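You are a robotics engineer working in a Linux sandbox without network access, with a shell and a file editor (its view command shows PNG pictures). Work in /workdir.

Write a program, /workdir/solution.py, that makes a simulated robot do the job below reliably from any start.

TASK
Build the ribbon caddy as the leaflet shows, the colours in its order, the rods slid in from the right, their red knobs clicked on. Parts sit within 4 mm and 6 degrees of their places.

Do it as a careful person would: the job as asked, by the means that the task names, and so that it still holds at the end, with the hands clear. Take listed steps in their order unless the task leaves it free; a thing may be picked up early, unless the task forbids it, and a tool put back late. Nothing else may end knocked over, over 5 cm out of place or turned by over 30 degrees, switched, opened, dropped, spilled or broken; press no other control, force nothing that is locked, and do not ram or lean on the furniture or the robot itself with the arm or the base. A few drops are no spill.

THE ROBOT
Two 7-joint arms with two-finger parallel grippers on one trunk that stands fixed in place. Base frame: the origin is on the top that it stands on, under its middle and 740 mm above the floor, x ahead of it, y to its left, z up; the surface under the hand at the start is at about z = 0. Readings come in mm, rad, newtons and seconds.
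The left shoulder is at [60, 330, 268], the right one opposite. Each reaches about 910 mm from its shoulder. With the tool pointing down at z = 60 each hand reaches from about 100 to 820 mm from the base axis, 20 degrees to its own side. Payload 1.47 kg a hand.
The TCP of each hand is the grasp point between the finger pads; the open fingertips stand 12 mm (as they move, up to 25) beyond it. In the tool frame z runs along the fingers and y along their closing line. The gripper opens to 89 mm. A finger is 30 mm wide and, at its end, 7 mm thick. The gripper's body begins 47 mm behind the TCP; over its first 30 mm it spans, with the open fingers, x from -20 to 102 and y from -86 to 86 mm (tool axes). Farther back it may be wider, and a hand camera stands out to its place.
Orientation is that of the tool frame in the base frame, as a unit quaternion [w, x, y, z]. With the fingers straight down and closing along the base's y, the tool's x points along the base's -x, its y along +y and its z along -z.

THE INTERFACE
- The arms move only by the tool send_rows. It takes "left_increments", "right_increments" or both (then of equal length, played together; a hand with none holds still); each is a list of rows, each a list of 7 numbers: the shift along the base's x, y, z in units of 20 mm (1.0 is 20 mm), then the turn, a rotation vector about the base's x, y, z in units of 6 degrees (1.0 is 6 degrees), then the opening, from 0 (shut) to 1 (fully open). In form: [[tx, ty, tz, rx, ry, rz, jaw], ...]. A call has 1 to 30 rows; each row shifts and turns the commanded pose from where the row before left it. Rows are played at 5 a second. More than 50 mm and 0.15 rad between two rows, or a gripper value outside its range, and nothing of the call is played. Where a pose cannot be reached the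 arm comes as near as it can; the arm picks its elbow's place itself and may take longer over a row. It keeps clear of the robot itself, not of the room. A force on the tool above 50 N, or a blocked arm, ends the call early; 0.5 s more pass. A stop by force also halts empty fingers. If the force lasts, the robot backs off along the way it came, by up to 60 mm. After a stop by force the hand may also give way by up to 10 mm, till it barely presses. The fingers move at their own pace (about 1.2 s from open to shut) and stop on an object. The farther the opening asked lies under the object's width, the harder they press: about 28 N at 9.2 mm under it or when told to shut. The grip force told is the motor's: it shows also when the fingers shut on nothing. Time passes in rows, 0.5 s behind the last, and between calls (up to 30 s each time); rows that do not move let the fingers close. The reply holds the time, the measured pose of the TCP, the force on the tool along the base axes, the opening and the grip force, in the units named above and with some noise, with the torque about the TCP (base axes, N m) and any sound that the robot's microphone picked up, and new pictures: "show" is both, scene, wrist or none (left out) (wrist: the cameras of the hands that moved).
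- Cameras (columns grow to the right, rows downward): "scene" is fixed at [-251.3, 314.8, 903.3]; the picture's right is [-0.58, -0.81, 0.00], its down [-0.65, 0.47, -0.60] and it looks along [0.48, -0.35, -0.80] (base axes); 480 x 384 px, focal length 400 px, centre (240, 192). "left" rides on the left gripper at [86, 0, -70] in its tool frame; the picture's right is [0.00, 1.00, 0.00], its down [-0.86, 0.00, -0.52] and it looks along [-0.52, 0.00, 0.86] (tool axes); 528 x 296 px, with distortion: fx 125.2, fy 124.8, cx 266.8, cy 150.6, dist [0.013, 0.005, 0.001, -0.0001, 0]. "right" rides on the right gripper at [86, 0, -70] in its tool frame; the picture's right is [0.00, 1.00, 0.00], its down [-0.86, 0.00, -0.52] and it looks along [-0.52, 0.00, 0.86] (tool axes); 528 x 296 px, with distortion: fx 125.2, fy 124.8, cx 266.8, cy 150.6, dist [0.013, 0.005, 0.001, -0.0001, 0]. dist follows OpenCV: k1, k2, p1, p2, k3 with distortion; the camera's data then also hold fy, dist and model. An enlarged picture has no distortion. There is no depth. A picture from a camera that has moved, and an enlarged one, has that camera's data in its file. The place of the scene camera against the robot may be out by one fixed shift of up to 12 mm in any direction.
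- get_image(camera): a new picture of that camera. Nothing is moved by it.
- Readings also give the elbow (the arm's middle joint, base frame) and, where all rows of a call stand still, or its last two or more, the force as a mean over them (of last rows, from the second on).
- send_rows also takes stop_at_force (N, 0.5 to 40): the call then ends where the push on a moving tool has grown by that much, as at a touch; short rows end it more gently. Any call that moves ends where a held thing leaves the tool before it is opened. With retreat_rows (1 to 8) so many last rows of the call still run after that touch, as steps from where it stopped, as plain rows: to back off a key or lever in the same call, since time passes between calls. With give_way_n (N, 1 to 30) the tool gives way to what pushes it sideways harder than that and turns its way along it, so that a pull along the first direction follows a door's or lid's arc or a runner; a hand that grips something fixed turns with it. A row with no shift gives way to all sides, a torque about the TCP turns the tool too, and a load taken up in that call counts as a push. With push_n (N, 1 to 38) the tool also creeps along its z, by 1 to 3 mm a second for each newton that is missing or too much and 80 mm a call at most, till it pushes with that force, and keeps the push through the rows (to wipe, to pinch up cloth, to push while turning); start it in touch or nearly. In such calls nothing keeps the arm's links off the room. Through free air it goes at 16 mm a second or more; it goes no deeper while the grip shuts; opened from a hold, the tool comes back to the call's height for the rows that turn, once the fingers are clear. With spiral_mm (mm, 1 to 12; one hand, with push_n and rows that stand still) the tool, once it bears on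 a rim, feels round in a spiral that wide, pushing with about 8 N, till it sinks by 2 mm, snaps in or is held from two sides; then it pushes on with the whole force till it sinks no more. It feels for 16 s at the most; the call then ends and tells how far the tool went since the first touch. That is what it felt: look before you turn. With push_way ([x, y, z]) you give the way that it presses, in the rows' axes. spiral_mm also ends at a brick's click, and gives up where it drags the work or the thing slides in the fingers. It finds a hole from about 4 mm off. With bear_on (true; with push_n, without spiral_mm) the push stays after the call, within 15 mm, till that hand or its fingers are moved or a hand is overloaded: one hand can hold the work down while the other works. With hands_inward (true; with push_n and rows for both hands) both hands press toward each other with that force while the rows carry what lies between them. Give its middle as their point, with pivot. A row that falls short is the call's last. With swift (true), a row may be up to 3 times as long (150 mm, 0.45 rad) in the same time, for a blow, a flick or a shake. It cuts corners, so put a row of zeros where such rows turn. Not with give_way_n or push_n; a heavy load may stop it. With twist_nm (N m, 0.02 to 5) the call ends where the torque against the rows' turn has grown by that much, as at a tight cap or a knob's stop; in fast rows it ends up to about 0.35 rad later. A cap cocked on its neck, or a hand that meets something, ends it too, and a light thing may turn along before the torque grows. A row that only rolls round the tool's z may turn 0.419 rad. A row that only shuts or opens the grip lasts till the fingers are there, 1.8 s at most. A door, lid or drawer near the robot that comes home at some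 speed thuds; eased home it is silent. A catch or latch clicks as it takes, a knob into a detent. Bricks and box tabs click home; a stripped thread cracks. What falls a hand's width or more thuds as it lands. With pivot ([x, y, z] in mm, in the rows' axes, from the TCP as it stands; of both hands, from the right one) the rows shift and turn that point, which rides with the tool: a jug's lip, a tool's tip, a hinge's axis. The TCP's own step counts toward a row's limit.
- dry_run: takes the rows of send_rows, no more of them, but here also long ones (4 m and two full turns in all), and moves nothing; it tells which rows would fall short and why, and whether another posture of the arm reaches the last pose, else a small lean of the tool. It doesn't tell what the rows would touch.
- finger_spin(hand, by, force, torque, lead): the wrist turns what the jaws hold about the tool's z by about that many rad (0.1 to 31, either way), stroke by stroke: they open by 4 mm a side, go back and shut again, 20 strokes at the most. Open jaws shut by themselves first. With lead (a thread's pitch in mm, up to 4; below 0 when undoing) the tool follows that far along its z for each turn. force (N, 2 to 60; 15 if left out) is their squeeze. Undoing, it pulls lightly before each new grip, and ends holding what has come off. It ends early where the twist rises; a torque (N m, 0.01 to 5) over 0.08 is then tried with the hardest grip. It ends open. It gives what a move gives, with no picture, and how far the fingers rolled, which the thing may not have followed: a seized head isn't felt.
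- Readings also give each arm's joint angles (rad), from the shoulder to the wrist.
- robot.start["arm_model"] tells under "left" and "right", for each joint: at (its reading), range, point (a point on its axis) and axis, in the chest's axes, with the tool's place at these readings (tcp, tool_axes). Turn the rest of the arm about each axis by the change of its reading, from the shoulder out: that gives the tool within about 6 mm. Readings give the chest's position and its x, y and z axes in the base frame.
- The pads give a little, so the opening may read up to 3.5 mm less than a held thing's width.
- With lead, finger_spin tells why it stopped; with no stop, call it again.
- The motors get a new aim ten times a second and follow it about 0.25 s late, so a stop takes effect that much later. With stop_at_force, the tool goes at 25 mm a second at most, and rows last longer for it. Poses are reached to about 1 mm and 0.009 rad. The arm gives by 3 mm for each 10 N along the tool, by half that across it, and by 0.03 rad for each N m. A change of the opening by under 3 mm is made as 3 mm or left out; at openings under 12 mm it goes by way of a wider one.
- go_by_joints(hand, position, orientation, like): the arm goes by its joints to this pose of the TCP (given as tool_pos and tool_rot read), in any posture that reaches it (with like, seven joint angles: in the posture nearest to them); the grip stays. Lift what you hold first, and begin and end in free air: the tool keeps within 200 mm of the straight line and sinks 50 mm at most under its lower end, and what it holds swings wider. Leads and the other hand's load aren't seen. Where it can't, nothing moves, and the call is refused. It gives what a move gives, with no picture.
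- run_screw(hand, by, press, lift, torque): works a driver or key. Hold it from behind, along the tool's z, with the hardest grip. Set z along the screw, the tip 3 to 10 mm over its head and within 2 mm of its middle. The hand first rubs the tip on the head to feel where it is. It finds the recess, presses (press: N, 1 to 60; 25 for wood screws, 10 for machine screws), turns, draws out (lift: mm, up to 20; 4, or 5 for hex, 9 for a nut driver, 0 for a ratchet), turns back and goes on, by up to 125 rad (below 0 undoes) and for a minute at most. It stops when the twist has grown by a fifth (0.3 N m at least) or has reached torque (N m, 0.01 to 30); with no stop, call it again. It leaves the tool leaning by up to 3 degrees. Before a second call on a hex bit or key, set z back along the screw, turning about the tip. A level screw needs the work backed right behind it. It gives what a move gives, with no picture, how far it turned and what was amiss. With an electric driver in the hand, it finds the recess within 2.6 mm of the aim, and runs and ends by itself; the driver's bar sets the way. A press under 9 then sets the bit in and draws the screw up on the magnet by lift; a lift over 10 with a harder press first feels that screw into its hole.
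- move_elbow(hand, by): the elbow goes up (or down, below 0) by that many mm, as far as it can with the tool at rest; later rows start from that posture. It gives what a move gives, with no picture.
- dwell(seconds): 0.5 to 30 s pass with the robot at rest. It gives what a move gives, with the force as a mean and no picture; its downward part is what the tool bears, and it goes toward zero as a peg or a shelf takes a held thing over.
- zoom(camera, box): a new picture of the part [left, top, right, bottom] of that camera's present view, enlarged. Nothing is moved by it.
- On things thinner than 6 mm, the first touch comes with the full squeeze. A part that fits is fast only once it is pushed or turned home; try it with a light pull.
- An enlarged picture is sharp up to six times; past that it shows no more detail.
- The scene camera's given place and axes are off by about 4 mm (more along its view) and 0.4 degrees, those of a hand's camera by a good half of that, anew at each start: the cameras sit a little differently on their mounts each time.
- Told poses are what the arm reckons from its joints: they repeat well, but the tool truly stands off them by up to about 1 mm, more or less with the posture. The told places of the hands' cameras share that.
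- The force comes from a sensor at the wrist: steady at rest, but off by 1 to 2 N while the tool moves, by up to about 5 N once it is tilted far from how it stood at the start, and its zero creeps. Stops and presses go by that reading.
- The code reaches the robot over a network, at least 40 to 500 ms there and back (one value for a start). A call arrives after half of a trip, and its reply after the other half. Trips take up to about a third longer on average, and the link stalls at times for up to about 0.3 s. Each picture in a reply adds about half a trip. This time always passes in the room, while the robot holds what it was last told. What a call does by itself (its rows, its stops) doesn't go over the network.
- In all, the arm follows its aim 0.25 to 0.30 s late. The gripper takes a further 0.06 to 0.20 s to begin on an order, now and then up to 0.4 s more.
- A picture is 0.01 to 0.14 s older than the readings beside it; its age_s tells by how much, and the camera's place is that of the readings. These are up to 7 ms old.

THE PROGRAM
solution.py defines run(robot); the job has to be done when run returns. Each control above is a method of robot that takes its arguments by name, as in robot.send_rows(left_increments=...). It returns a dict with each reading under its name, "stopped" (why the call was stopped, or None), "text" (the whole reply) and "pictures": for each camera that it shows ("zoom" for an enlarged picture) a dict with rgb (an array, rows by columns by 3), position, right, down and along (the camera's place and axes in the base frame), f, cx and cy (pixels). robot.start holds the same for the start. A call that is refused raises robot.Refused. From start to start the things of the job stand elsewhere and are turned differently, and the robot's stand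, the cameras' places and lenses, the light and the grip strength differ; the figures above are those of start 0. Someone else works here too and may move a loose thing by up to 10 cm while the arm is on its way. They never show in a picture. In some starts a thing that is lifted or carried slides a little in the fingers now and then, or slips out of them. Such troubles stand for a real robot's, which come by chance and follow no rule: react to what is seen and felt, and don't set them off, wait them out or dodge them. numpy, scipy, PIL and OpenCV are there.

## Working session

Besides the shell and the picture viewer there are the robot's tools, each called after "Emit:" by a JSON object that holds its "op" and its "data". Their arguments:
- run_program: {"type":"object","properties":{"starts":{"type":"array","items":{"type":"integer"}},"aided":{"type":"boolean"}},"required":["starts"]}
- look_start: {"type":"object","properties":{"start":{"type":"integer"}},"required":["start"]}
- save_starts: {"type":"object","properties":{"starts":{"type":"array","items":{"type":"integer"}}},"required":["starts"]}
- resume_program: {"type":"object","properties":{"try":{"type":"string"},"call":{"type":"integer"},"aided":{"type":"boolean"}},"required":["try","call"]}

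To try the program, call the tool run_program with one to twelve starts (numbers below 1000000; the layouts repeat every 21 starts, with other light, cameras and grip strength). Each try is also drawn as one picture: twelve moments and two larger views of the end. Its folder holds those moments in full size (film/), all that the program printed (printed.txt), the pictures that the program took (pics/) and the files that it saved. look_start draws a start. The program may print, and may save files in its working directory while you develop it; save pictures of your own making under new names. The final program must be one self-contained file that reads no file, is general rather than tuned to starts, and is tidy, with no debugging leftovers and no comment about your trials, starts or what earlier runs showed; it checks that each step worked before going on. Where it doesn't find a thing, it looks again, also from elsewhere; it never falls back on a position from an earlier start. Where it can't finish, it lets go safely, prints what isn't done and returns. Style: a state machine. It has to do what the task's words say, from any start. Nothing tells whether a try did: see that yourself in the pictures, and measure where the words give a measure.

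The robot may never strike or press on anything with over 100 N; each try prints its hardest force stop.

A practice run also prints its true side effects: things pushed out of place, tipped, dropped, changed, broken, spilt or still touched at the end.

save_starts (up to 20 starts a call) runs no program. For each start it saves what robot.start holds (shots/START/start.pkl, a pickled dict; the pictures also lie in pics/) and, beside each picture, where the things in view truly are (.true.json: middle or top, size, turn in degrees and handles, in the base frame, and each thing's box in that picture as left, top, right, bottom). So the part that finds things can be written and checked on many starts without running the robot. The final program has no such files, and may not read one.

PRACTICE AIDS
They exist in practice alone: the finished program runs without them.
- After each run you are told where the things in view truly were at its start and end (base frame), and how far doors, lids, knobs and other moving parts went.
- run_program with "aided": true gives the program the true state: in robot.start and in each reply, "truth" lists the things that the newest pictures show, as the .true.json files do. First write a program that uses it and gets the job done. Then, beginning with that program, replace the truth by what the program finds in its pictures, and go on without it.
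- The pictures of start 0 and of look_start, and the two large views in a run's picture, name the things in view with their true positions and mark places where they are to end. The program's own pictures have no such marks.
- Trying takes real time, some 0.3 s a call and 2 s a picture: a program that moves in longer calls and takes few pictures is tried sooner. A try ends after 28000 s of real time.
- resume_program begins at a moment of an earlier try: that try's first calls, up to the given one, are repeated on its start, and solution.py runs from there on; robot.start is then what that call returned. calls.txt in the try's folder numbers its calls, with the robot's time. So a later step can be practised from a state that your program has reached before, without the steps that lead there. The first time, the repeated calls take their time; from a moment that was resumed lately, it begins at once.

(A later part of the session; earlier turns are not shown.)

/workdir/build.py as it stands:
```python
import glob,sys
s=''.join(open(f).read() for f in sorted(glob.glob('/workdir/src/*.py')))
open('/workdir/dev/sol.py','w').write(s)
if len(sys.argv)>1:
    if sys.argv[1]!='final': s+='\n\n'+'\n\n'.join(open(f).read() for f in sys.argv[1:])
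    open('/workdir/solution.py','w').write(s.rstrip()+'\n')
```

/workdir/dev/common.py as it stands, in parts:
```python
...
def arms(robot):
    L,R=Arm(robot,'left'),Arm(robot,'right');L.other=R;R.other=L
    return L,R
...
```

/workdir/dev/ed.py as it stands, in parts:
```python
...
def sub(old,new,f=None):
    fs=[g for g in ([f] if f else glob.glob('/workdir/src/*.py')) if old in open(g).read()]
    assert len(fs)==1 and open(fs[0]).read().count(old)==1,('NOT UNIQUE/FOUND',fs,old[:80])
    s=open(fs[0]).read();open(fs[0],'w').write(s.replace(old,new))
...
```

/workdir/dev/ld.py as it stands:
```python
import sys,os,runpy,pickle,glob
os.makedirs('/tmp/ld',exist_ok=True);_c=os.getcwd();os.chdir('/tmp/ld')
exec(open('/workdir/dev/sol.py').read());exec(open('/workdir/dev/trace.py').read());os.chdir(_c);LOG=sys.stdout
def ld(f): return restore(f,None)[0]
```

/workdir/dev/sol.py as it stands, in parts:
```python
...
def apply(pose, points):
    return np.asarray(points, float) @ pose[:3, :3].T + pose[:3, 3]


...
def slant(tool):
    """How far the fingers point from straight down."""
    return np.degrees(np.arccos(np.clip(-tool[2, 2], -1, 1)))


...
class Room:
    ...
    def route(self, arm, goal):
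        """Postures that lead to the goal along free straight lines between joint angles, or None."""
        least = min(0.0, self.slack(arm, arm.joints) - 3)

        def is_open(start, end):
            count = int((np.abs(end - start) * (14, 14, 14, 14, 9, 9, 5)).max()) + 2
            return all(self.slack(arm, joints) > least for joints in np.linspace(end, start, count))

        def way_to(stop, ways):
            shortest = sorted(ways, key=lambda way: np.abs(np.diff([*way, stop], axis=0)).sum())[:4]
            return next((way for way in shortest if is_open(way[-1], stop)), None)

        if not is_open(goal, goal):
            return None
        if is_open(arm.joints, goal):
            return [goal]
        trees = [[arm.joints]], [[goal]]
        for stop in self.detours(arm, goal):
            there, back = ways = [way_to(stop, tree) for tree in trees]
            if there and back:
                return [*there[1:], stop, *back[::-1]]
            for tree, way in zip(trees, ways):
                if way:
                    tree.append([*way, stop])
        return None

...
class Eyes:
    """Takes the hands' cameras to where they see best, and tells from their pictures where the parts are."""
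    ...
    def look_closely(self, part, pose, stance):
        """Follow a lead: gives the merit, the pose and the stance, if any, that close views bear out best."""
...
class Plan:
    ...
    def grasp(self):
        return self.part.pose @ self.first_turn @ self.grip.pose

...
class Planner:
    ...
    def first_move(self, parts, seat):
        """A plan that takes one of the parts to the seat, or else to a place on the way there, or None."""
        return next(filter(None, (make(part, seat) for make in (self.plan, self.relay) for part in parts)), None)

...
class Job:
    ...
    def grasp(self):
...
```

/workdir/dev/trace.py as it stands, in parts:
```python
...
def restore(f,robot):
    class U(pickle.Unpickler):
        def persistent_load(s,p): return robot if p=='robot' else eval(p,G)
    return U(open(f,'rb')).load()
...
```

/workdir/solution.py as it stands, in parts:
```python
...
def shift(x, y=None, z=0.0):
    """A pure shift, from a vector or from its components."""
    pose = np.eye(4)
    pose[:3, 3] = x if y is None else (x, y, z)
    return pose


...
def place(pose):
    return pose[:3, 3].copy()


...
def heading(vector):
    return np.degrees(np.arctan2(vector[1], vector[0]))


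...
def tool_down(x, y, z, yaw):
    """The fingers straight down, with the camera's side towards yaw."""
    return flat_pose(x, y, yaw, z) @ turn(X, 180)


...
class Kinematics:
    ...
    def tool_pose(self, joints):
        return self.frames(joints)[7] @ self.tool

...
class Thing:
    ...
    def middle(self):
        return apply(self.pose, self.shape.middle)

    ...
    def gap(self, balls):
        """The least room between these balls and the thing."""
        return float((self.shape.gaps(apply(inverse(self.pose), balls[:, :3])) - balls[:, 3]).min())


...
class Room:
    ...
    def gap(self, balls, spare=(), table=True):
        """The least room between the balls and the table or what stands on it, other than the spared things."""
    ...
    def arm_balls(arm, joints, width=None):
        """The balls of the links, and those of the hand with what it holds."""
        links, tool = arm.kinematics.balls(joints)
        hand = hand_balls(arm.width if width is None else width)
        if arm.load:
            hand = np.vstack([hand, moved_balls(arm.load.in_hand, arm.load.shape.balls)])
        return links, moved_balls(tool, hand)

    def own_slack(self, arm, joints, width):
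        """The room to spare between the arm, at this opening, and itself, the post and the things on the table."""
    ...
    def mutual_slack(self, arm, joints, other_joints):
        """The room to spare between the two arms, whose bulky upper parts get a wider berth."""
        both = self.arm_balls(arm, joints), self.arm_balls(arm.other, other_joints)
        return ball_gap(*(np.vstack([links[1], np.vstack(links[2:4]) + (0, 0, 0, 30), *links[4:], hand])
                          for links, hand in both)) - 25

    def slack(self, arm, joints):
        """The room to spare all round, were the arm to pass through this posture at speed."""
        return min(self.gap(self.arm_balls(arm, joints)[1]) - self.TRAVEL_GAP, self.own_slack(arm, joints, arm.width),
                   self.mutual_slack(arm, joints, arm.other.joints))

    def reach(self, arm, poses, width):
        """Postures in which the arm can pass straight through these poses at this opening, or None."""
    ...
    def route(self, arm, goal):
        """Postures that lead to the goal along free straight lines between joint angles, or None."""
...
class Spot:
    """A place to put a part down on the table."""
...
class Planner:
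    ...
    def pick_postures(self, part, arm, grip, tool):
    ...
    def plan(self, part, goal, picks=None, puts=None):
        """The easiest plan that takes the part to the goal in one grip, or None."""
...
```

```bash
cd /workdir && python3 build.py dev/trace.py && grep -n 'enumerate(\[' runs/035_start13/solution.py && cat > /tmp/a.py <<'E'
exec(open('/workdir/dev/ld.py').read())
j,i,d=restore('/workdir/runs/035_start13/drop01.pkl',None)
j.parts[i].pose=d['old']
r=j.room;base=j.base
for arm in r.arms[::-1]:
    az=heading(base.middle()-arm.kinematics.shoulder)
    for yaw in (135,45,-45,-135):
        p=r.reach(arm,[tool_down(*base.middle()[:2],230,az+arm.outward*yaw)],88.9)
        print(arm.side,yaw,p)
        if p: arm.joints=p[0];arm.pose=arm.kinematics.tool_pose(p[0]);arm.width=88.9
r.right.joints=r.right.parked
for k in (16,17):
    part=j.parts[k];plan=j.planner.plan(part,Spot(shift(0,0,3)@part.pose))
    a=plan.arm;g=plan.pick_postures[0]
    print(part.name,a.side,g,place(a.kinematics.tool_pose(g)),'slack',r.slack(a,g),r.gap(r.arm_balls(a,g)[1]),r.own_slack(a,g,a.width),r.mutual_slack(a,g,a.other.joints), 'now',r.slack(a,a.joints))
    print(r.route(a,g), r.route(r.left,r.left.parked))
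E
python3 /tmp/a.py
```

```text
2333:    for n,i in enumerate([17,16,19,18,14,15,0,1,2,3,4,5,7,8]):
right 135 [array([ 0.68, -0.58,  0.  ,  2.56,  0.  ,  1.16,  2.36])]
right 45 [array([ 0.68, -0.58,  0.  ,  2.56,  0.  ,  1.16,  0.79])]
right -45 [array([ 0.68, -0.58,  0.  ,  2.56,  0.  ,  1.16, -0.79])]
right -135 [array([ 0.68, -0.58,  0.  ,  2.56,  0.  ,  1.16, -2.36])]
left 135 [array([ 1.11,  0.18,  0.  ,  1.82, -0.  ,  1.15,  2.36])]
left 45 [array([ 1.11,  0.18,  0.  ,  1.82, -0.  ,  1.15,  0.79])]
left -45 [array([ 1.11,  0.18,  0.  ,  1.82, -0.  ,  1.15, -0.79])]
left -135 [array([ 1.11,  0.18,  0.  ,  1.82, -0.  ,  1.15, -2.36])]
slotted bar left [ 0.48 -0.11  0.    2.43  0.    0.82  2.23] [414.49 147.17 141.48] slack 61.82282011186716 75.82282011186716 81.5209952295867 343.7463408716769 now 52.37500821285278
[array([ 0.48, -0.11,  0.  ,  2.43,  0.  ,  0.82,  2.23])] [array([-0.79, -0.27,  0.  ,  1.95,  0.  ,  1.47,  0.79])]
slotted bar left [ 0.39  0.08  0.    2.21 -0.    0.85  1.88] [487.68 156.34 141.5 ] slack -0.7187115098560568 13.281288490143943 88.7344227041309 335.19702588527844 now 52.37500821285278
None [array([-0.79, -0.27,  0.  ,  1.95,  0.  ,  1.47,  0.79])]
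```

```bash
cd /workdir && cat dev/ed.py && python3 - <<'E'
exec(open('/workdir/dev/ed.py').read())
sub("""        least = min(0.0, self.slack(arm, arm.joints) - 3)
""","""        least = min(0.0, self.slack(arm, arm.joints) - 3, max(self.slack(arm, goal) - 1, -9))
""")
E
python3 build.py dev/trace.py; python3 /tmp/a.py | tail -2
cat > /tmp/d2.py <<'E'
exec(open('/workdir/dev/ld.py').read())
import time
LOG=open('/dev/null','w')
for f in sorted(glob.glob('/workdir/runs/036_*/drop*.pkl')):
    j,i,d=restore(f,None);p=j.parts[i];e=j.eyes;t=d['truth']
    if not t or (t['tilt'] in (90,0) and int(f[-6:-4]) not in (3,4,9,12)): continue
    vs=e.views
    Eyes.close_views=lambda s,pt,size,earlier=(): vs[:len(earlier)+2]
    t0=time.time();p.pose=None
    m,pose,st=e.look_closely(p,d['old'],p.kind.stances[-1])
    p.pose=pose
    print(f[-16:],p.name,t['tilt'],len(vs),'merit %.2f'%m,st and p.kind.stances.index(st),'err',pose is not None and p.middle()-t['centre'],'%.1fs'%(time.time()-t0),flush=True)
    if pose is not None and st is None:
        seat=next(s for s in j.seats if (s.kind,s.colour)==(p.kind,p.colour));t0=time.time()
        pl=j.planner.first_move([p],seat);print('    plan',pl and (getattr(pl.goal,'name','spot'),pl.arm.side,slant(pl.grasp())),'%.1fs'%(time.time()-t0))
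E
python3 /tmp/d2.py
```

```text
import glob
def sub(old,new,f=None):
    fs=[g for g in ([f] if f else glob.glob('/workdir/src/*.py')) if old in open(g).read()]
    assert len(fs)==1 and open(fs[0]).read().count(old)==1,('NOT UNIQUE/FOUND',fs,old[:80])
    s=open(fs[0]).read();open(fs[0],'w').write(s.replace(old,new))
def between_(a,b,new,f=None):
    """replace from marker a up to (not including) marker b"""
    fs=[g for g in ([f] if f else glob.glob('/workdir/src/*.py')) if a in open(g).read()]
    assert len(fs)==1 and open(fs[0]).read().count(a)==1,('NOT UNIQUE/FOUND',fs,a)
    s=open(fs[0]).read();i=s.index(a);j=s.index(b,i+1) if b else len(s);open(fs[0],'w').write(s[:i]+new+s[j:])
slotted bar left [ 0.39  0.08  0.    2.21 -0.    0.85  1.88] [487.68 156.34 141.5 ] slack -0.7187115098560568 13.281288490143943 88.7344227041309 335.19702588527844 now 52.37500821285278
[array([ 0.39,  0.08,  0.  ,  2.21, -0.  ,  0.85,  1.88])] [array([-0.79, -0.27,  0.  ,  1.95,  0.  ,  1.47,  0.79])]
art12/drop03.pkl rod 90 4 merit 0.89 0 err [ 0.55  0.44 -0.12] 1.2s
art12/drop04.pkl end panel 0 4 merit 1.28 0 err [0.45 1.28 0.53] 1.8s
art12/drop06.pkl blue reel 42 4 merit 0.75 None err [-0.59  1.01 -0.15] 5.7s
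    plan ('blue reel', 'left', np.float64(36.41622942770019)) 1.7s
art12/drop09.pkl white reel 90 4 merit 1.30 0 err [-0.07  0.6   0.53] 1.9s
art12/drop10.pkl black reel 29 4 merit 0.74 None err [-0.58  0.9   0.34] 5.7s
    plan ('black reel', 'left', np.float64(31.18916338856835)) 0.6s
art12/drop12.pkl orange reel 90 4 merit 0.81 1 err [-0.37  1.09  0.79] 1.7s
art12/drop14.pkl green reel 127 4 merit 0.83 None err [-0.81 -0.05 -0.46] 5.6s
    plan ('green reel', 'left', np.float64(21.782672856607814)) 0.2s
tart5/drop04.pkl end panel 0 4 merit 1.28 0 err [ 0.31  0.27 -0.  ] 1.5s
tart5/drop06.pkl blue reel 139 4 merit 0.82 None err [-0.   -0.72  0.07] 5.7s
    plan ('blue reel', 'left', np.float64(50.048101798368066)) 0.3s
tart5/drop09.pkl white reel 90 4 merit 1.30 0 err [-0.23  0.63  0.19] 1.9s
tart5/drop10.pkl black reel 150 4 merit 0.56 None err [-0.6   0.24  0.79] 5.5s
    plan ('black reel', 'left', np.float64(45.18825156873215)) 0.2s
tart5/drop12.pkl orange reel 42 4 merit 0.81 None err [-0.49 -0.27  0.48] 6.1s
    plan ('orange reel', 'left', np.float64(20.439098710140325)) 0.9s
```

```bash
cd /workdir && cat > /tmp/d3.py <<'E'
exec(open('/workdir/dev/ld.py').read())
import time
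LOG=open('/dev/null','w')
for f in sorted(glob.glob('/workdir/runs/036_*/drop*.pkl'))[int(sys.argv[1])::4]:
    j,i,d=restore(f,None);q=j.parts[i];e=j.eyes;t=d['truth']
    if not t: continue
    vs=e.views
    Eyes.close_views=lambda s,pt,size,earlier=(): vs[:len(earlier)+2]
    m,q.pose,st=e.look_closely(q,d['old'],q.kind.stances[-1])
    out=[]
    for k in (5,6,7,8,14,16,12,0):
        p=j.parts[k]
        if p is q or p.pose is None: continue
        true=p.pose;tm=p.middle();p.pose=None
        m,pose,st=e.look_closely(p,shift(np.array(t['centre'])-tm)@true,p.kind.stances[-1])
        p.pose=true
        out.append('%s %.2f%s %s'%(p.name,m,'a' if st is None else 's','' if pose is None else 'OK' if np.linalg.norm(apply(pose,p.shape.middle)-tm)<6 else 'WRONG'))
    print(f[-16:],q.name,' | '.join(out),flush=True)
E
(python3 /tmp/d3.py 0 > /tmp/o0 2>&1 &  python3 /tmp/d3.py 2 > /tmp/o1 2>&1; wait); cat /tmp/o0 /tmp/o1
```

```text
art12/drop05.pkl end panel white reel 0.10s WRONG | black reel 0.23s WRONG | red reel 0.00a  | orange reel 0.00a  | slotted bar 0.34s WRONG | end panel 1.13s OK
art12/drop09.pkl white reel black reel 0.05s WRONG | red reel 1.28s OK | orange reel 0.43s OK | slotted bar 0.19s WRONG | end panel 0.02s WRONG
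art12/drop13.pkl yellow reel white reel 0.39a WRONG | black reel 0.23a WRONG | red reel 1.09s OK | orange reel 0.94s OK | slotted bar 0.83s WRONG | end panel 0.10s WRONG
tart5/drop05.pkl end panel white reel 0.34s WRONG | black reel 0.02a WRONG | red reel 0.03s WRONG | orange reel 0.00a  | slotted bar 0.08a WRONG | rod 0.00a WRONG | end panel 1.23s OK
tart5/drop09.pkl white reel black reel 0.00a  | red reel 1.25s OK | orange reel 0.60a WRONG | slotted bar 0.97s OK | rod 0.00a  | end panel 0.00a 
tart5/drop13.pkl yellow reel white reel 0.00a  | black reel 0.32a OK | red reel 1.15s OK | orange reel 0.31a WRONG | slotted bar 0.61s WRONG | rod 0.00a  | end panel 0.19s WRONG
art12/drop03.pkl rod white reel 0.00a  | black reel 0.18a WRONG | red reel 0.00a  | orange reel 0.00a  | slotted bar 0.26s WRONG | end panel 0.41s WRONG
art12/drop07.pkl purple reel white reel 1.01s OK | black reel 0.05s WRONG | red reel 1.19s OK | orange reel 0.79a OK | slotted bar 0.83s WRONG | end panel 0.16a WRONG
art12/drop11.pkl red reel white reel 1.20s OK | black reel 0.02s WRONG | orange reel 0.75a OK | slotted bar 0.83s OK | end panel 0.02s WRONG
art12/drop15.pkl teal reel white reel 1.20s OK | black reel 0.04s WRONG | red reel 1.21s OK | orange reel 0.85a OK | slotted bar 0.03s WRONG | end panel 0.23s WRONG
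tart5/drop07.pkl purple reel white reel 1.01s OK | black reel 0.12s WRONG | red reel 1.20s OK | orange reel 0.83a OK | slotted bar 0.86a WRONG | rod 0.00a  | end panel 0.36a WRONG
tart5/drop11.pkl red reel white reel 1.27s OK | black reel 0.04s WRONG | orange reel 0.83a OK | slotted bar 0.96s OK | rod 0.00a  | end panel 0.03a WRONG
tart5/drop15.pkl teal reel white reel 1.29s OK | black reel 0.03s WRONG | red reel 1.18s OK | orange reel 0.00a  | slotted bar 0.19s WRONG | rod 0.00a  | end panel 0.29a WRONG
```

```bash
cd /workdir && cat dev/fake.py | head -70; time python3 dev/fake.py 16 2>&1 | tail -8
```

```text
"""Offline stand-in: python3 dev/fake.py LAYOUT [seed] ; runs solution.py in /tmp/fake/N"""
import sys,os,json,glob,pickle,runpy,time
sys.path.insert(0,'/workdir/dev')
from sol import *
cv2.setNumThreads(1)
NAMES='red orange yellow green teal blue purple pink white black'.split()
def rgb(t,g,b):
    r=np.array([t/2,g,-t/2]);return np.clip(np.exp(r-r.max()+np.log(150)+b)-6,0,255)
RGB=dict(table=rgb(-.1,0,0),cream=rgb(.09,.01,.2),beech=rgb(.42,.05,.11),oak=rgb(.71,.02,-.1),walnut=rgb(.43,-.04,-.75),red=rgb(1,-.55,-.1),orange=rgb(1.35,.05,0),yellow=rgb(1.3,.45,0),green=rgb(-.03,.55,-.4),teal=rgb(-.9,.44,-.3),blue=rgb(-.8,-.12,-.5),purple=rgb(-.17,-.5,-.5),pink=rgb(.33,-.32,0),white=rgb(.09,.01,.25),black=rgb(.11,0,-1.25),holder=rgb(.85,.0,-1.4),floor=rgb(.7,-.12,-.3),grey=rgb(.06,0,-.1))
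def layout(s,rng):
    T=[];seen=set()
    for f in sorted(glob.glob(f'/workdir/shots/{s}/pics/*.true.json'))[::-1]:
        j=json.load(open(f))
        for t in (j if isinstance(j,list) else j.get('things',j)):
            if tuple(t['centre']) not in seen: seen.add(tuple(t['centre']));T.append(t)
    P=[];cols=iter(NAMES)
    for t in T:
        n=t['name'];c=t['centre']
        if 'caddy base' in n: P.append(Part(BASES,'oak',flat_pose(*c[:2],t['yaw'])))
        if 'end panel' in n: P.append(Part(PANELS,'cream',flat_pose(*c[:2],t['yaw']+90,6)))
        if 'slotted' in n: P.append(Part(BARS,'walnut',flat_pose(*c[:2],t['yaw'])))
        if 'satin' in n: P.append(Part(REELS,next(cols),flat_pose(*c[:2],t['yaw']+90,31)))
        if 'reel rod' in n and not any(p.kind is RODS for p in P):
            for y in(0,56): P.append(Part(RODS,'beech',flat_pose(*c[:2],t['yaw']+90,17)@shift(112.5,y,0)))
    f=f'/workdir/dev/layouts/{s}.pkl'
    if os.path.exists(f):
        yc,L=pickle.load(open(f,'rb'));K={k.name:k for k in(BASES,PANELS,REELS,RODS,KNOBS,BARS)}
        return [Part(K[n],c,p) for n,c,p in L],yc
    yc=min((-120,-20,80,180),key=lambda y:abs(y-P[0].pose[1,3]))
    while sum(p.kind is KNOBS for p in P)<2:
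        c=(rng.uniform(100,420),yc-rng.uniform(330,480))
        if min(p.gap(np.array([[*c,20,12]])) for p in P)>30 and np.hypot(c[0]-60,c[1]+330)>130: P.append(Part(KNOBS,'red',shift(*c)@turn(Y,90)))
    return P,yc
class Fake:
    class Refused(Exception): pass
    def __init__(s,n,seed):
        s.rng=np.random.default_rng(seed);s.parts,s.yc=layout(n,s.rng);s.base=s.parts[0]
        s.start=pickle.load(open(f'/workdir/shots/{n}/start.pkl','rb'));s.t=0
        s.A={h:Arm(s,h) for h in('left','right')}
        s.fixed=[Thing('h',p.holder.shape,'holder',p.pose) for p in s.parts if p.holder.shape]
        for t in s.fixed:
            if t.shape is ROD_RACK: t.pose=shift(0,0,-15)@t.pose
        s.fixed+=[Thing('l',LEAFLET,'cream',shift(525,s.yc,0))]+[Thing('c',COLUMN,'grey',shift(60,y,0)@turn(Y,-90)) for y in(330,-330)]
        s.events=eval(os.environ.get('EV','{}'));s.grips=0
    def reply(s,**k):
        r=dict(stopped=None,text='',time_s=s.t,pictures={})
        for h,a in s.A.items():
            x,y,z,w=Rotation.from_matrix(a.pose[:3,:3]).as_quat()
            r.update({h+'_tool_pos':place(a.pose),h+'_tool_rot':[w,x,y,z],h+'_joint angles':a.joints,h+'_width':a.width,h+'_contact_force':[0,0,0],h+'_moment':[0,0,0]})
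            if a.load: a.load.pose=a.pose@a.rel
        r.update(k);return r
    def dwell(s,seconds): s.t+=seconds;return s.reply()
    def dry_run(s,**k): return dict(stopped=None,text='every row is in reach')
    def drop(s,a,st):
        p=a.load;a.load=None;a.width=0;st=shift(0,0,-apply(st,p.shape.corners)[:,2].min())@st;c=p.middle()
        for k in range(5000):
            p.pose=flat_pose(*(c[:2]+s.rng.normal(0,30+k/20,2)),s.rng.uniform(0,360))@st;b=moved_balls(p.pose,p.shape.balls)
            if p.middle()[0]>60 and min(t.gap(b) for t in s.parts+s.fixed if t is not p)>5: break
        print('FAKE dropped',p.name,p.middle())
    def go_by_joints(s,hand,position,orientation,like):
        a=s.A[hand];a.joints=np.array(like);a.pose=a.kinematics.tool_pose(a.joints);s.t+=3
        if a.load and s.grips in s.events: s.reply();s.drop(a,s.events.pop(s.grips))
        return s.reply()
    def send_rows(s,stop_at_force=None,**k):
        text=''
        for h,a in s.A.items():
            rows=k.get(h+'_increments')
            if rows is None: continue
            s.t+=len(rows)/5+.7;T=a.pose.copy();way=np.sum(rows,0)[:3]*20
            cut=1
The ribbon caddy is built.
layout 16 robot s 1021 real 166 base [295. 100.   0.] -97 missing []
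real	2m46.285s
user	3m6.716s
sys	0m3.868s
```

```bash
cd /workdir && python3 build.py dev/trace.py && cat dev/cfg.txt
```

```text
dict()
```

Emit:
{"op": "run_program", "data": {"starts": [21,48,49,53,26,33,34,35,36,38], "aided": true}}

```text
start 21: the program ran to its end; ended at 889 s after 563 calls; force stops 0; side effects: none; picture: runs/037_start21/film.png
truly, at the start (base frame, mm): caddy base middle [270.0, -113.0, 20.0], turned -90.0 degrees; end panel middle [278.0, -393.0, 40.0], turned -28.0 degrees; slotted bar middle [420.0, 160.0, 12.0], turned -90.0 degrees; end panel middle [255.0, -435.0, 40.0], turned -28.0 degrees; slotted bar middle [455.0, -25.0, 12.0], turned 89.0 degrees; satin ribbon reel middle [317.0, 146.0, 31.0], turned 152.0 degrees; satin ribbon reel middle [118.0, 88.0, 31.0], turned -174.0 degrees; satin ribbon reel middle [275.0, 69.0, 31.0], turned 152.0 degrees; satin ribbon reel middle [108.0, 175.0, 31.0], turned -174.0 degrees; satin ribbon reel middle [359.0, 223.0, 31.0], turned 152.0 degrees; satin ribbon reel middle [123.0, 44.0, 31.0], turned -174.0 degrees; satin ribbon reel middle [296.0, 107.0, 31.0], turned 152.0 degrees; satin ribbon reel middle [113.0, 131.0, 31.0], turned -174.0 degrees; satin ribbon reel middle [338.0, 185.0, 31.0], turned 152.0 degrees; satin ribbon reel middle [128.0, 0.0, 31.0], turned -174.0 degrees; reel rod middle [402.0, -438.0, 17.0], turned -177.0 degrees
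truly, at the end (base frame, mm): caddy base middle [312.0, -145.0, 20.0], turned -97.0 degrees; end panel middle [324.0, -37.0, 46.0], turned -7.0 degrees; slotted bar middle [420.0, 160.0, 12.0], turned -90.0 degrees; end panel middle [299.0, -254.0, 46.0], turned -7.0 degrees; slotted bar middle [455.0, -25.0, 12.0], turned 89.0 degrees; satin ribbon reel middle [317.0, 146.0, 31.0], turned 152.0 degrees; satin ribbon reel middle [118.0, 88.0, 31.0], turned -174.0 degrees; satin ribbon reel middle [275.0, 69.0, 31.0], turned 152.0 degrees; satin ribbon reel middle [108.0, 175.0, 31.0], turned -174.0 degrees; satin ribbon reel middle [359.0, 223.0, 31.0], turned 152.0 degrees; satin ribbon reel middle [123.0, 44.0, 31.0], turned -174.0 degrees; satin ribbon reel middle [296.0, 107.0, 31.0], turned 152.0 degrees; satin ribbon reel middle [113.0, 131.0, 31.0], turned -174.0 degrees; satin ribbon reel middle [338.0, 185.0, 31.0], turned 152.0 degrees; satin ribbon reel middle [128.0, 0.0, 31.0], turned -174.0 degrees; reel rod middle [402.0, -438.0, 17.0], turned -177.0 degrees
VERIFY: the end panel does not sit in its seat
FIND_PARTS: the end panel was not found
FIND_PARTS: the end panel was not found
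FIND_PARTS: the end panel was not found
FIND_PARTS: the end panel was not found
FIND_PARTS: the end panel was not found
FIND_PARTS: the end panel was not found
FIND_PARTS: the end panel was not found
FIND_PARTS: the end panel was not found
Not done: right panel, blue reel, purple reel, pink reel, white reel, black reel, red reel, orange reel, yellow reel, green reel, teal reel, back rod, front rod, back knob, front knob, back bar, front bar.

start 48: the program ran to its end; ended at 933 s after 605 calls; force stops 0; side effects: none; picture: runs/037_start48/film.png
truly, at the start (base frame, mm): caddy base middle [173.0, -55.0, 20.0], turned -93.0 degrees; end panel middle [288.0, -284.0, 40.0], turned -19.0 degrees; slotted bar middle [372.0, -11.0, 12.0], turned -90.0 degrees; end panel middle [272.0, -330.0, 40.0], turned -19.0 degrees; slotted bar middle [280.0, 441.0, 12.0], turned 170.0 degrees; satin ribbon reel middle [339.0, 245.0, 31.0], turned 179.0 degrees; satin ribbon reel middle [202.0, 238.0, 31.0], turned 160.0 degrees; satin ribbon reel middle [338.0, 157.0, 31.0], turned 179.0 degrees; satin ribbon reel middle [232.0, 321.0, 31.0], turned 160.0 degrees; satin ribbon reel middle [340.0, 333.0, 31.0], turned 179.0 degrees; satin ribbon reel middle [186.0, 197.0, 31.0], turned 160.0 degrees; satin ribbon reel middle [339.0, 201.0, 31.0], turned 179.0 degrees; satin ribbon reel middle [217.0, 279.0, 31.0], turned 160.0 degrees; satin ribbon reel middle [340.0, 289.0, 31.0], turned 179.0 degrees; satin ribbon reel middle [171.0, 155.0, 31.0], turned 160.0 degrees; reel rod middle [415.0, -248.0, 17.0], turned -178.0 degrees
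truly, at the end (base frame, mm): caddy base middle [226.0, -59.0, 20.0], turned -83.0 degrees; end panel middle [213.0, 48.0, 46.0], turned 7.0 degrees; slotted bar middle [372.0, -11.0, 12.0], turned -90.0 degrees; end panel middle [239.0, -168.0, 46.0], turned 7.0 degrees; slotted bar middle [280.0, 441.0, 12.0], turned 170.0 degrees; satin ribbon reel middle [339.0, 245.0, 31.0], turned -1.0 degrees; satin ribbon reel middle [198.0, 240.0, 31.0], turned -20.0 degrees; satin ribbon reel middle [338.0, 157.0, 31.0], turned -1.0 degrees; satin ribbon reel middle [228.0, 322.0, 31.0], turned -21.0 degrees; satin ribbon reel middle [340.0, 333.0, 31.0], turned 180.0 degrees; satin ribbon reel middle [255.0, 21.0, 51.0], turned 7.0 degrees; satin ribbon reel middle [260.0, -17.0, 51.0], turned 7.0 degrees; satin ribbon reel middle [213.0, 281.0, 31.0], turned -15.0 degrees; satin ribbon reel middle [340.0, 289.0, 31.0], turned -170.0 degrees; satin ribbon reel middle [169.0, 157.0, 31.0], turned -20.0 degrees; reel rod middle [415.0, -248.0, 17.0], turned -178.0 degrees
VERIFY: the purple reel does not sit in its seat
FIND_PARTS: the purple reel was not found
FIND_PARTS: the purple reel was not found
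FIND_PARTS: the purple reel was not found
FIND_PARTS: the purple reel was not found
FIND_PARTS: the purple reel was not found
FIND_PARTS: the purple reel was not found
FIND_PARTS: the purple reel was not found
FIND_PARTS: the purple reel was not found
Not done: purple reel, pink reel, white reel, black reel, red reel, orange reel, yellow reel, green reel, teal reel, back rod, front rod, back knob, front knob, back bar, front bar.

start 49: the program ran to its end; ended at 1937 s after 1112 calls; force stops 0; side effects: none; picture: runs/037_start49/film.png
truly, at the start (base frame, mm): caddy base middle [282.0, -161.0, 20.0], turned -82.0 degrees; end panel middle [274.0, -352.0, 40.0], turned -8.0 degrees; slotted bar middle [417.0, 171.0, 12.0], turned -87.0 degrees; end panel middle [267.0, -400.0, 40.0], turned -8.0 degrees; slotted bar middle [477.0, 159.0, 12.0], turned -90.0 degrees; satin ribbon reel middle [289.0, 184.0, 31.0], turned -168.0 degrees; satin ribbon reel middle [133.0, 165.0, 31.0], turned -142.0 degrees; satin ribbon reel middle [308.0, 98.0, 31.0], turned -168.0 degrees; satin ribbon reel middle [79.0, 235.0, 31.0], turned -142.0 degrees; satin ribbon reel middle [271.0, 270.0, 31.0], turned -168.0 degrees; satin ribbon reel middle [161.0, 131.0, 31.0], turned -142.0 degrees; satin ribbon reel middle [299.0, 141.0, 31.0], turned -168.0 degrees; satin ribbon reel middle [106.0, 200.0, 31.0], turned -142.0 degrees; satin ribbon reel middle [280.0, 227.0, 31.0], turned -168.0 degrees; satin ribbon reel middle [188.0, 96.0, 31.0], turned -142.0 degrees; reel rod middle [426.0, -370.0, 17.0], turned 180.0 degrees
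truly, at the end (base frame, mm): caddy base middle [285.0, -108.0, 20.0], turned -90.0 degrees; end panel middle [286.0, 1.0, 46.0], turned 0.0 degrees; slotted bar middle [365.0, -108.0, 40.0], turned -90.0 degrees; end panel middle [285.0, -217.0, 46.0], turned 0.0 degrees; slotted bar middle [205.0, -108.0, 40.0], turned -90.0 degrees; satin ribbon reel middle [246.0, -32.0, 51.0], turned 0.0 degrees; satin ribbon reel middle [246.0, -70.0, 51.0], turned -1.0 degrees; satin ribbon reel middle [246.0, -107.0, 51.0], turned 0.0 degrees; satin ribbon reel middle [246.0, -147.0, 51.0], turned 0.0 degrees; satin ribbon reel middle [246.0, -184.0, 51.0], turned 0.0 degrees; satin ribbon reel middle [325.0, -32.0, 51.0], turned 180.0 degrees; satin ribbon reel middle [324.0, -69.0, 51.0], turned 0.0 degrees; satin ribbon reel middle [324.0, -107.0, 51.0], turned 0.0 degrees; satin ribbon reel middle [324.0, -147.0, 51.0], turned 0.0 degrees; satin ribbon reel middle [324.0, -185.0, 51.0], turned 180.0 degrees; reel rod middle [324.0, -111.0, 52.0], turned 180.0 degrees
ALIGN: the blue reel has slid in the fingers
ALIGN: the pink reel has slid in the fingers
ALIGN: the base is not where it had been seen
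ALIGN: the base is not where it had been seen
ALIGN: the green reel is not seen clearly before its seat
ALIGN: the green reel is not seen clearly before its seat
ALIGN: the green reel is not seen clearly before its seat
ALIGN: the knob has slid in the fingers
GRASP: the knob is not where it had been seen
GRASP: the slotted bar slipped out of the fingers
The ribbon caddy is built.

start 53: the program ran to its end; ended at 2618 s after 1526 calls; force stops 0; side effects: none; picture: runs/037_start53/film.png
truly, at the start (base frame, mm): caddy base middle [228.0, 65.0, 20.0], turned -88.0 degrees; end panel middle [236.0, -161.0, 40.0], turned 2.0 degrees; slotted bar middle [423.0, 388.0, 12.0], turned 96.0 degrees; end panel middle [238.0, -209.0, 40.0], turned 2.0 degrees; slotted bar middle [480.0, 372.0, 12.0], turned -95.0 degrees; satin ribbon reel middle [320.0, 370.0, 31.0], turned 180.0 degrees; satin ribbon reel middle [238.0, 329.0, 31.0], turned -178.0 degrees; satin ribbon reel middle [320.0, 282.0, 31.0], turned 180.0 degrees; satin ribbon reel middle [234.0, 417.0, 31.0], turned -178.0 degrees; satin ribbon reel middle [320.0, 458.0, 31.0], turned 180.0 degrees; satin ribbon reel middle [239.0, 285.0, 31.0], turned -178.0 degrees; satin ribbon reel middle [320.0, 326.0, 31.0], turned 180.0 degrees; satin ribbon reel middle [236.0, 373.0, 31.0], turned -178.0 degrees; satin ribbon reel middle [320.0, 414.0, 31.0], turned 180.0 degrees; satin ribbon reel middle [241.0, 241.0, 31.0], turned -178.0 degrees; reel rod middle [365.0, -89.0, 17.0], turned -178.0 degrees
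truly, at the end (base frame, mm): caddy base middle [220.0, 13.0, 20.0], turned -87.0 degrees; end panel middle [213.0, 121.0, 46.0], turned 3.0 degrees; slotted bar middle [299.0, 17.0, 40.0], turned 93.0 degrees; end panel middle [226.0, -96.0, 46.0], turned 3.0 degrees; slotted bar middle [135.0, 8.0, 44.0], turned -89.0 degrees; satin ribbon reel middle [176.0, 86.0, 51.0], turned -177.0 degrees; satin ribbon reel middle [178.0, 49.0, 51.0], turned 3.0 degrees; satin ribbon reel middle [181.0, 11.0, 51.0], turned -177.0 degrees; satin ribbon reel middle [183.0, -27.0, 51.0], turned 3.0 degrees; satin ribbon reel middle [185.0, -66.0, 51.0], turned 3.0 degrees; satin ribbon reel middle [254.0, 92.0, 51.0], turned -177.0 degrees; satin ribbon reel middle [256.0, 54.0, 51.0], turned -177.0 degrees; satin ribbon reel middle [259.0, 15.0, 51.0], turned 3.0 degrees; satin ribbon reel middle [261.0, -23.0, 51.0], turned -177.0 degrees; satin ribbon reel middle [263.0, -62.0, 51.0], turned -177.0 degrees; reel rod middle [258.0, 12.0, 52.0], turned 4.0 degrees
GRASP: the base slipped out of the fingers
GRASP: the base slipped out of the fingers
ALIGN: the blue reel is not seen clearly before its seat
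ALIGN: the base is not where it had been seen
ALIGN: the purple reel is not seen clearly before its seat
ALIGN: the base is not where it had been seen
ALIGN: the base is not where it had been seen
GRASP: the red reel slipped out of the fingers
VERIFY: the slotted bar does not sit in its seat
CHOOSE: the front bar cannot be gripped as it lies
CHOOSE: the front bar cannot be gripped as it lies
CHOOSE: the front bar cannot be gripped as it lies
CHOOSE: the front bar cannot be gripped as it lies
CHOOSE: the front bar cannot be gripped as it lies
SURVEY: the base was not found
CHOOSE: the front bar cannot be gripped as it lies
CHOOSE: the front bar cannot be gripped as it lies
Not done: front bar.

start 26: the program ran to its end; ended at 2025 s after 1196 calls; force stops 0; side effects: none; picture: runs/037_start26/film.png
truly, at the start (base frame, mm): caddy base middle [251.0, 76.0, 20.0], turned 109.0 degrees; end panel middle [215.0, -158.0, 40.0], turned 10.0 degrees; slotted bar middle [441.0, 339.0, 12.0], turned -91.0 degrees; end panel middle [223.0, -205.0, 40.0], turned 10.0 degrees; slotted bar middle [470.0, 360.0, 12.0], turned -90.0 degrees; satin ribbon reel middle [341.0, 406.0, 31.0], turned -175.0 degrees; satin ribbon reel middle [207.0, 363.0, 31.0], turned -174.0 degrees; satin ribbon reel middle [349.0, 318.0, 31.0], turned -175.0 degrees; satin ribbon reel middle [198.0, 450.0, 31.0], turned -174.0 degrees; satin ribbon reel middle [333.0, 493.0, 31.0], turned -175.0 degrees; satin ribbon reel middle [211.0, 319.0, 31.0], turned -174.0 degrees; satin ribbon reel middle [345.0, 362.0, 31.0], turned -175.0 degrees; satin ribbon reel middle [202.0, 406.0, 31.0], turned -174.0 degrees; satin ribbon reel middle [337.0, 449.0, 31.0], turned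 -175.0 degrees; satin ribbon reel middle [216.0, 275.0, 31.0], turned -174.0 degrees; reel rod middle [464.0, -187.0, 17.0], turned -167.0 degrees
truly, at the end (base frame, mm): caddy base middle [297.0, 53.0, 20.0], turned -90.0 degrees; end panel middle [296.0, 162.0, 46.0], turned 0.0 degrees; slotted bar middle [376.0, 54.0, 40.0], turned -90.0 degrees; end panel middle [296.0, -56.0, 46.0], turned -180.0 degrees; slotted bar middle [471.0, 360.0, 12.0], turned -90.0 degrees; satin ribbon reel middle [257.0, 129.0, 51.0], turned 0.0 degrees; satin ribbon reel middle [257.0, 92.0, 51.0], turned -180.0 degrees; satin ribbon reel middle [257.0, 52.0, 51.0], turned 0.0 degrees; satin ribbon reel middle [258.0, 14.0, 51.0], turned 0.0 degrees; satin ribbon reel middle [258.0, -24.0, 51.0], turned 0.0 degrees; satin ribbon reel middle [335.0, 130.0, 51.0], turned 0.0 degrees; satin ribbon reel middle [335.0, 92.0, 51.0], turned 0.0 degrees; satin ribbon reel middle [336.0, 53.0, 51.0], turned -1.0 degrees; satin ribbon reel middle [336.0, 14.0, 51.0], turned 0.0 degrees; satin ribbon reel middle [336.0, -23.0, 51.0], turned 0.0 degrees; reel rod middle [335.0, 49.0, 52.0], turned -180.0 degrees
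LOWER: the purple reel stopped 16 mm short
ALIGN: the purple reel is not seen clearly before its seat
LOWER: the purple reel stopped 15 mm short
LOWER: the black reel stopped 16 mm short
ALIGN: the rod has slid in the fingers
APPROACH: the knob is not where it had been seen
CHOOSE: the front bar cannot be gripped as it lies
CHOOSE: the front bar cannot be gripped as it lies
CHOOSE: the front bar cannot be gripped as it lies
CHOOSE: the front bar cannot be gripped as it lies
CHOOSE: the front bar cannot be gripped as it lies
CHOOSE: the front bar cannot be gripped as it lies
CHOOSE: the front bar cannot be gripped as it lies
CHOOSE: the front bar cannot be gripped as it lies
CHOOSE: the front bar cannot be gripped as it lies
Not done: front bar.

start 33: the program ran to its end; ended at 1872 s after 1097 calls; force stops 0; side effects: none; picture: runs/037_start33/film.png
truly, at the start (base frame, mm): caddy base middle [234.0, -26.0, 20.0], turned 130.0 degrees; end panel middle [283.0, -237.0, 40.0], turned 7.0 degrees; slotted bar middle [425.0, 255.0, 12.0], turned -85.0 degrees; end panel middle [288.0, -285.0, 40.0], turned 7.0 degrees; slotted bar middle [483.0, 256.0, 12.0], turned -95.0 degrees; satin ribbon reel middle [333.0, 313.0, 31.0], turned -172.0 degrees; satin ribbon reel middle [209.0, 273.0, 31.0], turned 160.0 degrees; satin ribbon reel middle [346.0, 226.0, 31.0], turned -172.0 degrees; satin ribbon reel middle [239.0, 355.0, 31.0], turned 160.0 degrees; satin ribbon reel middle [321.0, 400.0, 31.0], turned -172.0 degrees; satin ribbon reel middle [194.0, 231.0, 31.0], turned 160.0 degrees; satin ribbon reel middle [340.0, 269.0, 31.0], turned -172.0 degrees; satin ribbon reel middle [224.0, 314.0, 31.0], turned 160.0 degrees; satin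 ribbon reel middle [327.0, 357.0, 31.0], turned -172.0 degrees; satin ribbon reel middle [179.0, 190.0, 31.0], turned 160.0 degrees; reel rod middle [426.0, -270.0, 17.0], turned -180.0 degrees
truly, at the end (base frame, mm): caddy base middle [285.0, 7.0, 20.0], turned -91.0 degrees; end panel middle [286.0, 116.0, 46.0], turned -1.0 degrees; slotted bar middle [425.0, 255.0, 12.0], turned -85.0 degrees; end panel middle [283.0, -102.0, 46.0], turned 179.0 degrees; slotted bar middle [483.0, 256.0, 12.0], turned -95.0 degrees; satin ribbon reel middle [247.0, 83.0, 51.0], turned -1.0 degrees; satin ribbon reel middle [247.0, 47.0, 51.0], turned -1.0 degrees; satin ribbon reel middle [246.0, 8.0, 51.0], turned 179.0 degrees; satin ribbon reel middle [245.0, -31.0, 51.0], turned -1.0 degrees; satin ribbon reel middle [245.0, -68.0, 51.0], turned -1.0 degrees; satin ribbon reel middle [325.0, 83.0, 51.0], turned -1.0 degrees; satin ribbon reel middle [325.0, 46.0, 51.0], turned 179.0 degrees; satin ribbon reel middle [324.0, 6.0, 51.0], turned -1.0 degrees; satin ribbon reel middle [323.0, -31.0, 51.0], turned -1.0 degrees; satin ribbon reel middle [323.0, -70.0, 51.0], turned -1.0 degrees; reel rod middle [324.0, 4.0, 52.0], turned 179.0 degrees
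LOWER: the end panel stopped 11 mm short
LOWER: the left hand could not reach its aim
LOWER: the left hand could not reach its aim
ALIGN: the purple reel is not seen clearly before its seat
ALIGN: the purple reel is not seen clearly before its seat
ALIGN: the purple reel is not seen clearly before its seat
GRASP: the knob slipped out of the fingers
CHOOSE: the front knob cannot be gripped as it lies
CHOOSE: the front knob cannot be gripped as it lies
CHOOSE: the front knob cannot be gripped as it lies
CHOOSE: the front knob cannot be gripped as it lies
CHOOSE: the front knob cannot be gripped as it lies
CHOOSE: the front knob cannot be gripped as it lies
CHOOSE: the front knob cannot be gripped as it lies
CHOOSE: the front knob cannot be gripped as it lies
Not done: front knob, back bar, front bar.

start 34: the program ran to its end; ended at 1792 s after 1051 calls; force stops 0; side effects: none; picture: runs/037_start34/film.png
truly, at the start (base frame, mm): caddy base middle [295.0, -137.0, 20.0], turned 93.0 degrees; end panel middle [264.0, -367.0, 40.0], turned -25.0 degrees; slotted bar middle [410.0, 166.0, 12.0], turned -79.0 degrees; end panel middle [243.0, -410.0, 40.0], turned -25.0 degrees; slotted bar middle [486.0, 139.0, 12.0], turned -94.0 degrees; satin ribbon reel middle [274.0, 155.0, 31.0], turned -146.0 degrees; satin ribbon reel middle [125.0, 139.0, 31.0], turned -174.0 degrees; satin ribbon reel middle [324.0, 82.0, 31.0], turned -146.0 degrees; satin ribbon reel middle [116.0, 226.0, 31.0], turned -174.0 degrees; satin ribbon reel middle [225.0, 227.0, 31.0], turned -146.0 degrees; satin ribbon reel middle [129.0, 95.0, 31.0], turned -174.0 degrees; satin ribbon reel middle [299.0, 118.0, 31.0], turned -146.0 degrees; satin ribbon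 reel middle [120.0, 182.0, 31.0], turned -174.0 degrees; satin ribbon reel middle [250.0, 191.0, 31.0], turned -146.0 degrees; satin ribbon reel middle [134.0, 51.0, 31.0], turned -174.0 degrees; reel rod middle [426.0, -370.0, 17.0], turned 180.0 degrees
truly, at the end (base frame, mm): caddy base middle [266.0, -140.0, 20.0], turned -90.0 degrees; end panel middle [266.0, -32.0, 46.0], turned 0.0 degrees; slotted bar middle [186.0, -141.0, 40.0], turned -90.0 degrees; end panel middle [265.0, -250.0, 46.0], turned 0.0 degrees; slotted bar middle [345.0, -141.0, 40.0], turned -90.0 degrees; satin ribbon reel middle [226.0, -65.0, 51.0], turned 0.0 degrees; satin ribbon reel middle [226.0, -102.0, 51.0], turned 180.0 degrees; satin ribbon reel middle [227.0, -141.0, 51.0], turned -180.0 degrees; satin ribbon reel middle [227.0, -180.0, 51.0], turned -180.0 degrees; satin ribbon reel middle [226.0, -216.0, 51.0], turned 0.0 degrees; satin ribbon reel middle [304.0, -65.0, 51.0], turned 0.0 degrees; satin ribbon reel middle [304.0, -101.0, 51.0], turned 0.0 degrees; satin ribbon reel middle [305.0, -141.0, 51.0], turned -180.0 degrees; satin ribbon reel middle [305.0, -177.0, 51.0], turned 0.0 degrees; satin ribbon reel middle [305.0, -217.0, 51.0], turned -180.0 degrees; reel rod middle [305.0, -144.0, 52.0], turned 180.0 degrees
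ALIGN: the base is not where it had been seen
VERIFY: the blue reel does not sit in its seat
GRASP: the blue reel is not where it had been seen
ALIGN: the base is not where it had been seen
ALIGN: the black reel has slid in the fingers
ALIGN: the green reel has slid in the fingers
The ribbon caddy is built.

start 35: the program ran to its end; ended at 971 s after 550 calls; force stops 0; side effects: none; picture: runs/037_start35/film.png
truly, at the start (base frame, mm): caddy base middle [254.0, -40.0, 20.0], turned -1.0 degrees; end panel middle [249.0, -221.0, 40.0], turned -37.0 degrees; slotted bar middle [397.0, 349.0, 12.0], turned 93.0 degrees; end panel middle [220.0, -260.0, 40.0], turned -37.0 degrees; slotted bar middle [497.0, 333.0, 12.0], turned -88.0 degrees; satin ribbon reel middle [288.0, 211.0, 31.0], turned 177.0 degrees; satin ribbon reel middle [203.0, 258.0, 31.0], turned 176.0 degrees; satin ribbon reel middle [282.0, 123.0, 31.0], turned 177.0 degrees; satin ribbon reel middle [208.0, 346.0, 31.0], turned 176.0 degrees; satin ribbon reel middle [293.0, 299.0, 31.0], turned 177.0 degrees; satin ribbon reel middle [200.0, 214.0, 31.0], turned 176.0 degrees; satin ribbon reel middle [285.0, 167.0, 31.0], turned 177.0 degrees; satin ribbon reel middle [205.0, 302.0, 31.0], turned 176.0 degrees; satin ribbon reel middle [290.0, 255.0, 31.0], turned 177.0 degrees; satin ribbon reel middle [197.0, 170.0, 31.0], turned 176.0 degrees; reel rod middle [393.0, -333.0, 17.0], turned -165.0 degrees
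truly, at the end (base frame, mm): caddy base middle [346.0, -39.0, 20.0], turned -83.0 degrees; end panel middle [334.0, 69.0, 46.0], turned 6.0 degrees; slotted bar middle [397.0, 349.0, 12.0], turned 93.0 degrees; end panel middle [359.0, -147.0, 46.0], turned -173.0 degrees; slotted bar middle [497.0, 333.0, 12.0], turned -88.0 degrees; satin ribbon reel middle [288.0, 211.0, 31.0], turned -3.0 degrees; satin ribbon reel middle [202.0, 258.0, 31.0], turned -4.0 degrees; satin ribbon reel middle [283.0, 123.0, 31.0], turned -3.0 degrees; satin ribbon reel middle [208.0, 346.0, 31.0], turned -5.0 degrees; satin ribbon reel middle [293.0, 299.0, 31.0], turned 178.0 degrees; satin ribbon reel middle [376.0, 42.0, 51.0], turned 7.0 degrees; satin ribbon reel middle [381.0, 4.0, 51.0], turned 7.0 degrees; satin ribbon reel middle [205.0, 302.0, 31.0], turned 177.0 degrees; satin ribbon reel middle [290.0, 255.0, 31.0], turned 178.0 degrees; satin ribbon reel middle [196.0, 170.0, 31.0], turned 176.0 degrees; reel rod middle [393.0, -333.0, 17.0], turned -165.0 degrees
ALIGN: the blue reel is not seen clearly before its seat
LOWER: the purple reel stopped 15 mm short
ALIGN: the purple reel is not seen clearly before its seat
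VERIFY: the purple reel does not sit in its seat
FIND_PARTS: the purple reel was not found
FIND_PARTS: the purple reel was not found
FIND_PARTS: the purple reel was not found
FIND_PARTS: the purple reel was not found
FIND_PARTS: the purple reel was not found
FIND_PARTS: the purple reel was not found
Not done: purple reel, pink reel, white reel, black reel, red reel, orange reel, yellow reel, green reel, teal reel, back rod, front rod, back knob, front knob, back bar, front bar.

start 36: the program ran to its end; ended at 1473 s after 788 calls; force stops 0; side effects: none; picture: runs/037_start36/film.png
truly, at the start (base frame, mm): caddy base middle [201.0, 22.0, 20.0], turned 66.0 degrees; end panel middle [235.0, -240.0, 40.0], turned -2.0 degrees; slotted bar middle [379.0, 348.0, 12.0], turned -92.0 degrees; end panel middle [233.0, -288.0, 40.0], turned -2.0 degrees; slotted bar middle [416.0, 344.0, 12.0], turned -87.0 degrees; satin ribbon reel middle [309.0, 321.0, 31.0], turned -179.0 degrees; satin ribbon reel middle [193.0, 338.0, 31.0], turned -179.0 degrees; satin ribbon reel middle [310.0, 233.0, 31.0], turned -179.0 degrees; satin ribbon reel middle [192.0, 426.0, 31.0], turned -179.0 degrees; satin ribbon reel middle [308.0, 409.0, 31.0], turned -179.0 degrees; satin ribbon reel middle [193.0, 294.0, 31.0], turned -179.0 degrees; satin ribbon reel middle [309.0, 277.0, 31.0], turned -179.0 degrees; satin ribbon reel middle [192.0, 382.0, 31.0], turned -179.0 degrees; satin ribbon reel middle [308.0, 365.0, 31.0], turned -179.0 degrees; satin ribbon reel middle [194.0, 250.0, 31.0], turned -179.0 degrees; reel rod middle [376.0, -220.0, 17.0], turned -180.0 degrees
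truly, at the end (base frame, mm): caddy base middle [344.0, 62.0, 20.0], turned -91.0 degrees; end panel middle [346.0, 172.0, 46.0], turned 179.0 degrees; slotted bar middle [265.0, 64.0, 40.0], turned -91.0 degrees; end panel middle [343.0, -46.0, 46.0], turned -1.0 degrees; slotted bar middle [424.0, 61.0, 40.0], turned -91.0 degrees; satin ribbon reel middle [306.0, 138.0, 51.0], turned 1.0 degrees; satin ribbon reel middle [306.0, 101.0, 51.0], turned -1.0 degrees; satin ribbon reel middle [305.0, 62.0, 51.0], turned 174.0 degrees; satin ribbon reel middle [304.0, 25.0, 51.0], turned -179.0 degrees; satin ribbon reel middle [303.0, -14.0, 51.0], turned -1.0 degrees; satin ribbon reel middle [384.0, 138.0, 51.0], turned -1.0 degrees; satin ribbon reel middle [383.0, 100.0, 51.0], turned 179.0 degrees; satin ribbon reel middle [383.0, 62.0, 51.0], turned -1.0 degrees; satin ribbon reel middle [382.0, 23.0, 51.0], turned -1.0 degrees; satin ribbon reel middle [382.0, -15.0, 51.0], turned -1.0 degrees; reel rod middle [384.0, 59.0, 52.0], turned 179.0 degrees
APPROACH: the base is not where it had been seen
ALIGN: the orange reel has slid in the fingers
The ribbon caddy is built.

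start 38: the program ran to its end; ended at 1530 s after 783 calls; force stops 0; side effects: none; picture: runs/037_start38/film.png
truly, at the start (base frame, mm): caddy base middle [286.0, -133.0, 20.0], turned -94.0 degrees; end panel middle [294.0, -355.0, 40.0], turned -15.0 degrees; slotted bar middle [418.0, 209.0, 12.0], turned -94.0 degrees; end panel middle [282.0, -402.0, 40.0], turned -15.0 degrees; slotted bar middle [483.0, 172.0, 12.0], turned 95.0 degrees; satin ribbon reel middle [324.0, 214.0, 31.0], turned 160.0 degrees; satin ribbon reel middle [193.0, 209.0, 31.0], turned 178.0 degrees; satin ribbon reel middle [294.0, 131.0, 31.0], turned 160.0 degrees; satin ribbon reel middle [354.0, 297.0, 31.0], turned 160.0 degrees; satin ribbon reel middle [191.0, 165.0, 31.0], turned 178.0 degrees; satin ribbon reel middle [309.0, 173.0, 31.0], turned 160.0 degrees; satin ribbon reel middle [194.0, 253.0, 31.0], turned 178.0 degrees; satin ribbon reel middle [339.0, 255.0, 31.0], turned 160.0 degrees; satin ribbon reel middle [189.0, 121.0, 31.0], turned 178.0 degrees; reel rod middle [426.0, -370.0, 17.0], turned 180.0 degrees; reel rod middle [482.0, -370.0, 17.0], turned 180.0 degrees
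truly, at the end (base frame, mm): caddy base middle [286.0, -133.0, 20.0], turned -94.0 degrees; end panel middle [295.0, -24.0, 46.0], turned -5.0 degrees; slotted bar middle [207.0, -126.0, 40.0], turned -94.0 degrees; end panel middle [278.0, -241.0, 46.0], turned -5.0 degrees; slotted bar middle [366.0, -139.0, 40.0], turned 86.0 degrees; satin ribbon reel middle [253.0, -54.0, 51.0], turned 176.0 degrees; satin ribbon reel middle [250.0, -91.0, 51.0], turned -4.0 degrees; satin ribbon reel middle [247.0, -130.0, 51.0], turned 172.0 degrees; satin ribbon reel middle [244.0, -168.0, 51.0], turned -4.0 degrees; satin ribbon reel middle [241.0, -206.0, 51.0], turned -4.0 degrees; satin ribbon reel middle [330.0, -60.0, 51.0], turned -4.0 degrees; satin ribbon reel middle [328.0, -97.0, 51.0], turned 176.0 degrees; satin ribbon reel middle [324.0, -135.0, 51.0], turned -4.0 degrees; satin ribbon reel middle [322.0, -173.0, 51.0], turned -4.0 degrees; satin ribbon reel middle [319.0, -212.0, 51.0], turned -4.0 degrees; reel rod middle [325.0, -139.0, 52.0], turned 176.0 degrees
ALIGN: the blue reel has slid in the fingers
ALIGN: the black reel has slid in the fingers
GRASP: the left hand could not reach its aim
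The ribbon caddy is built.
```

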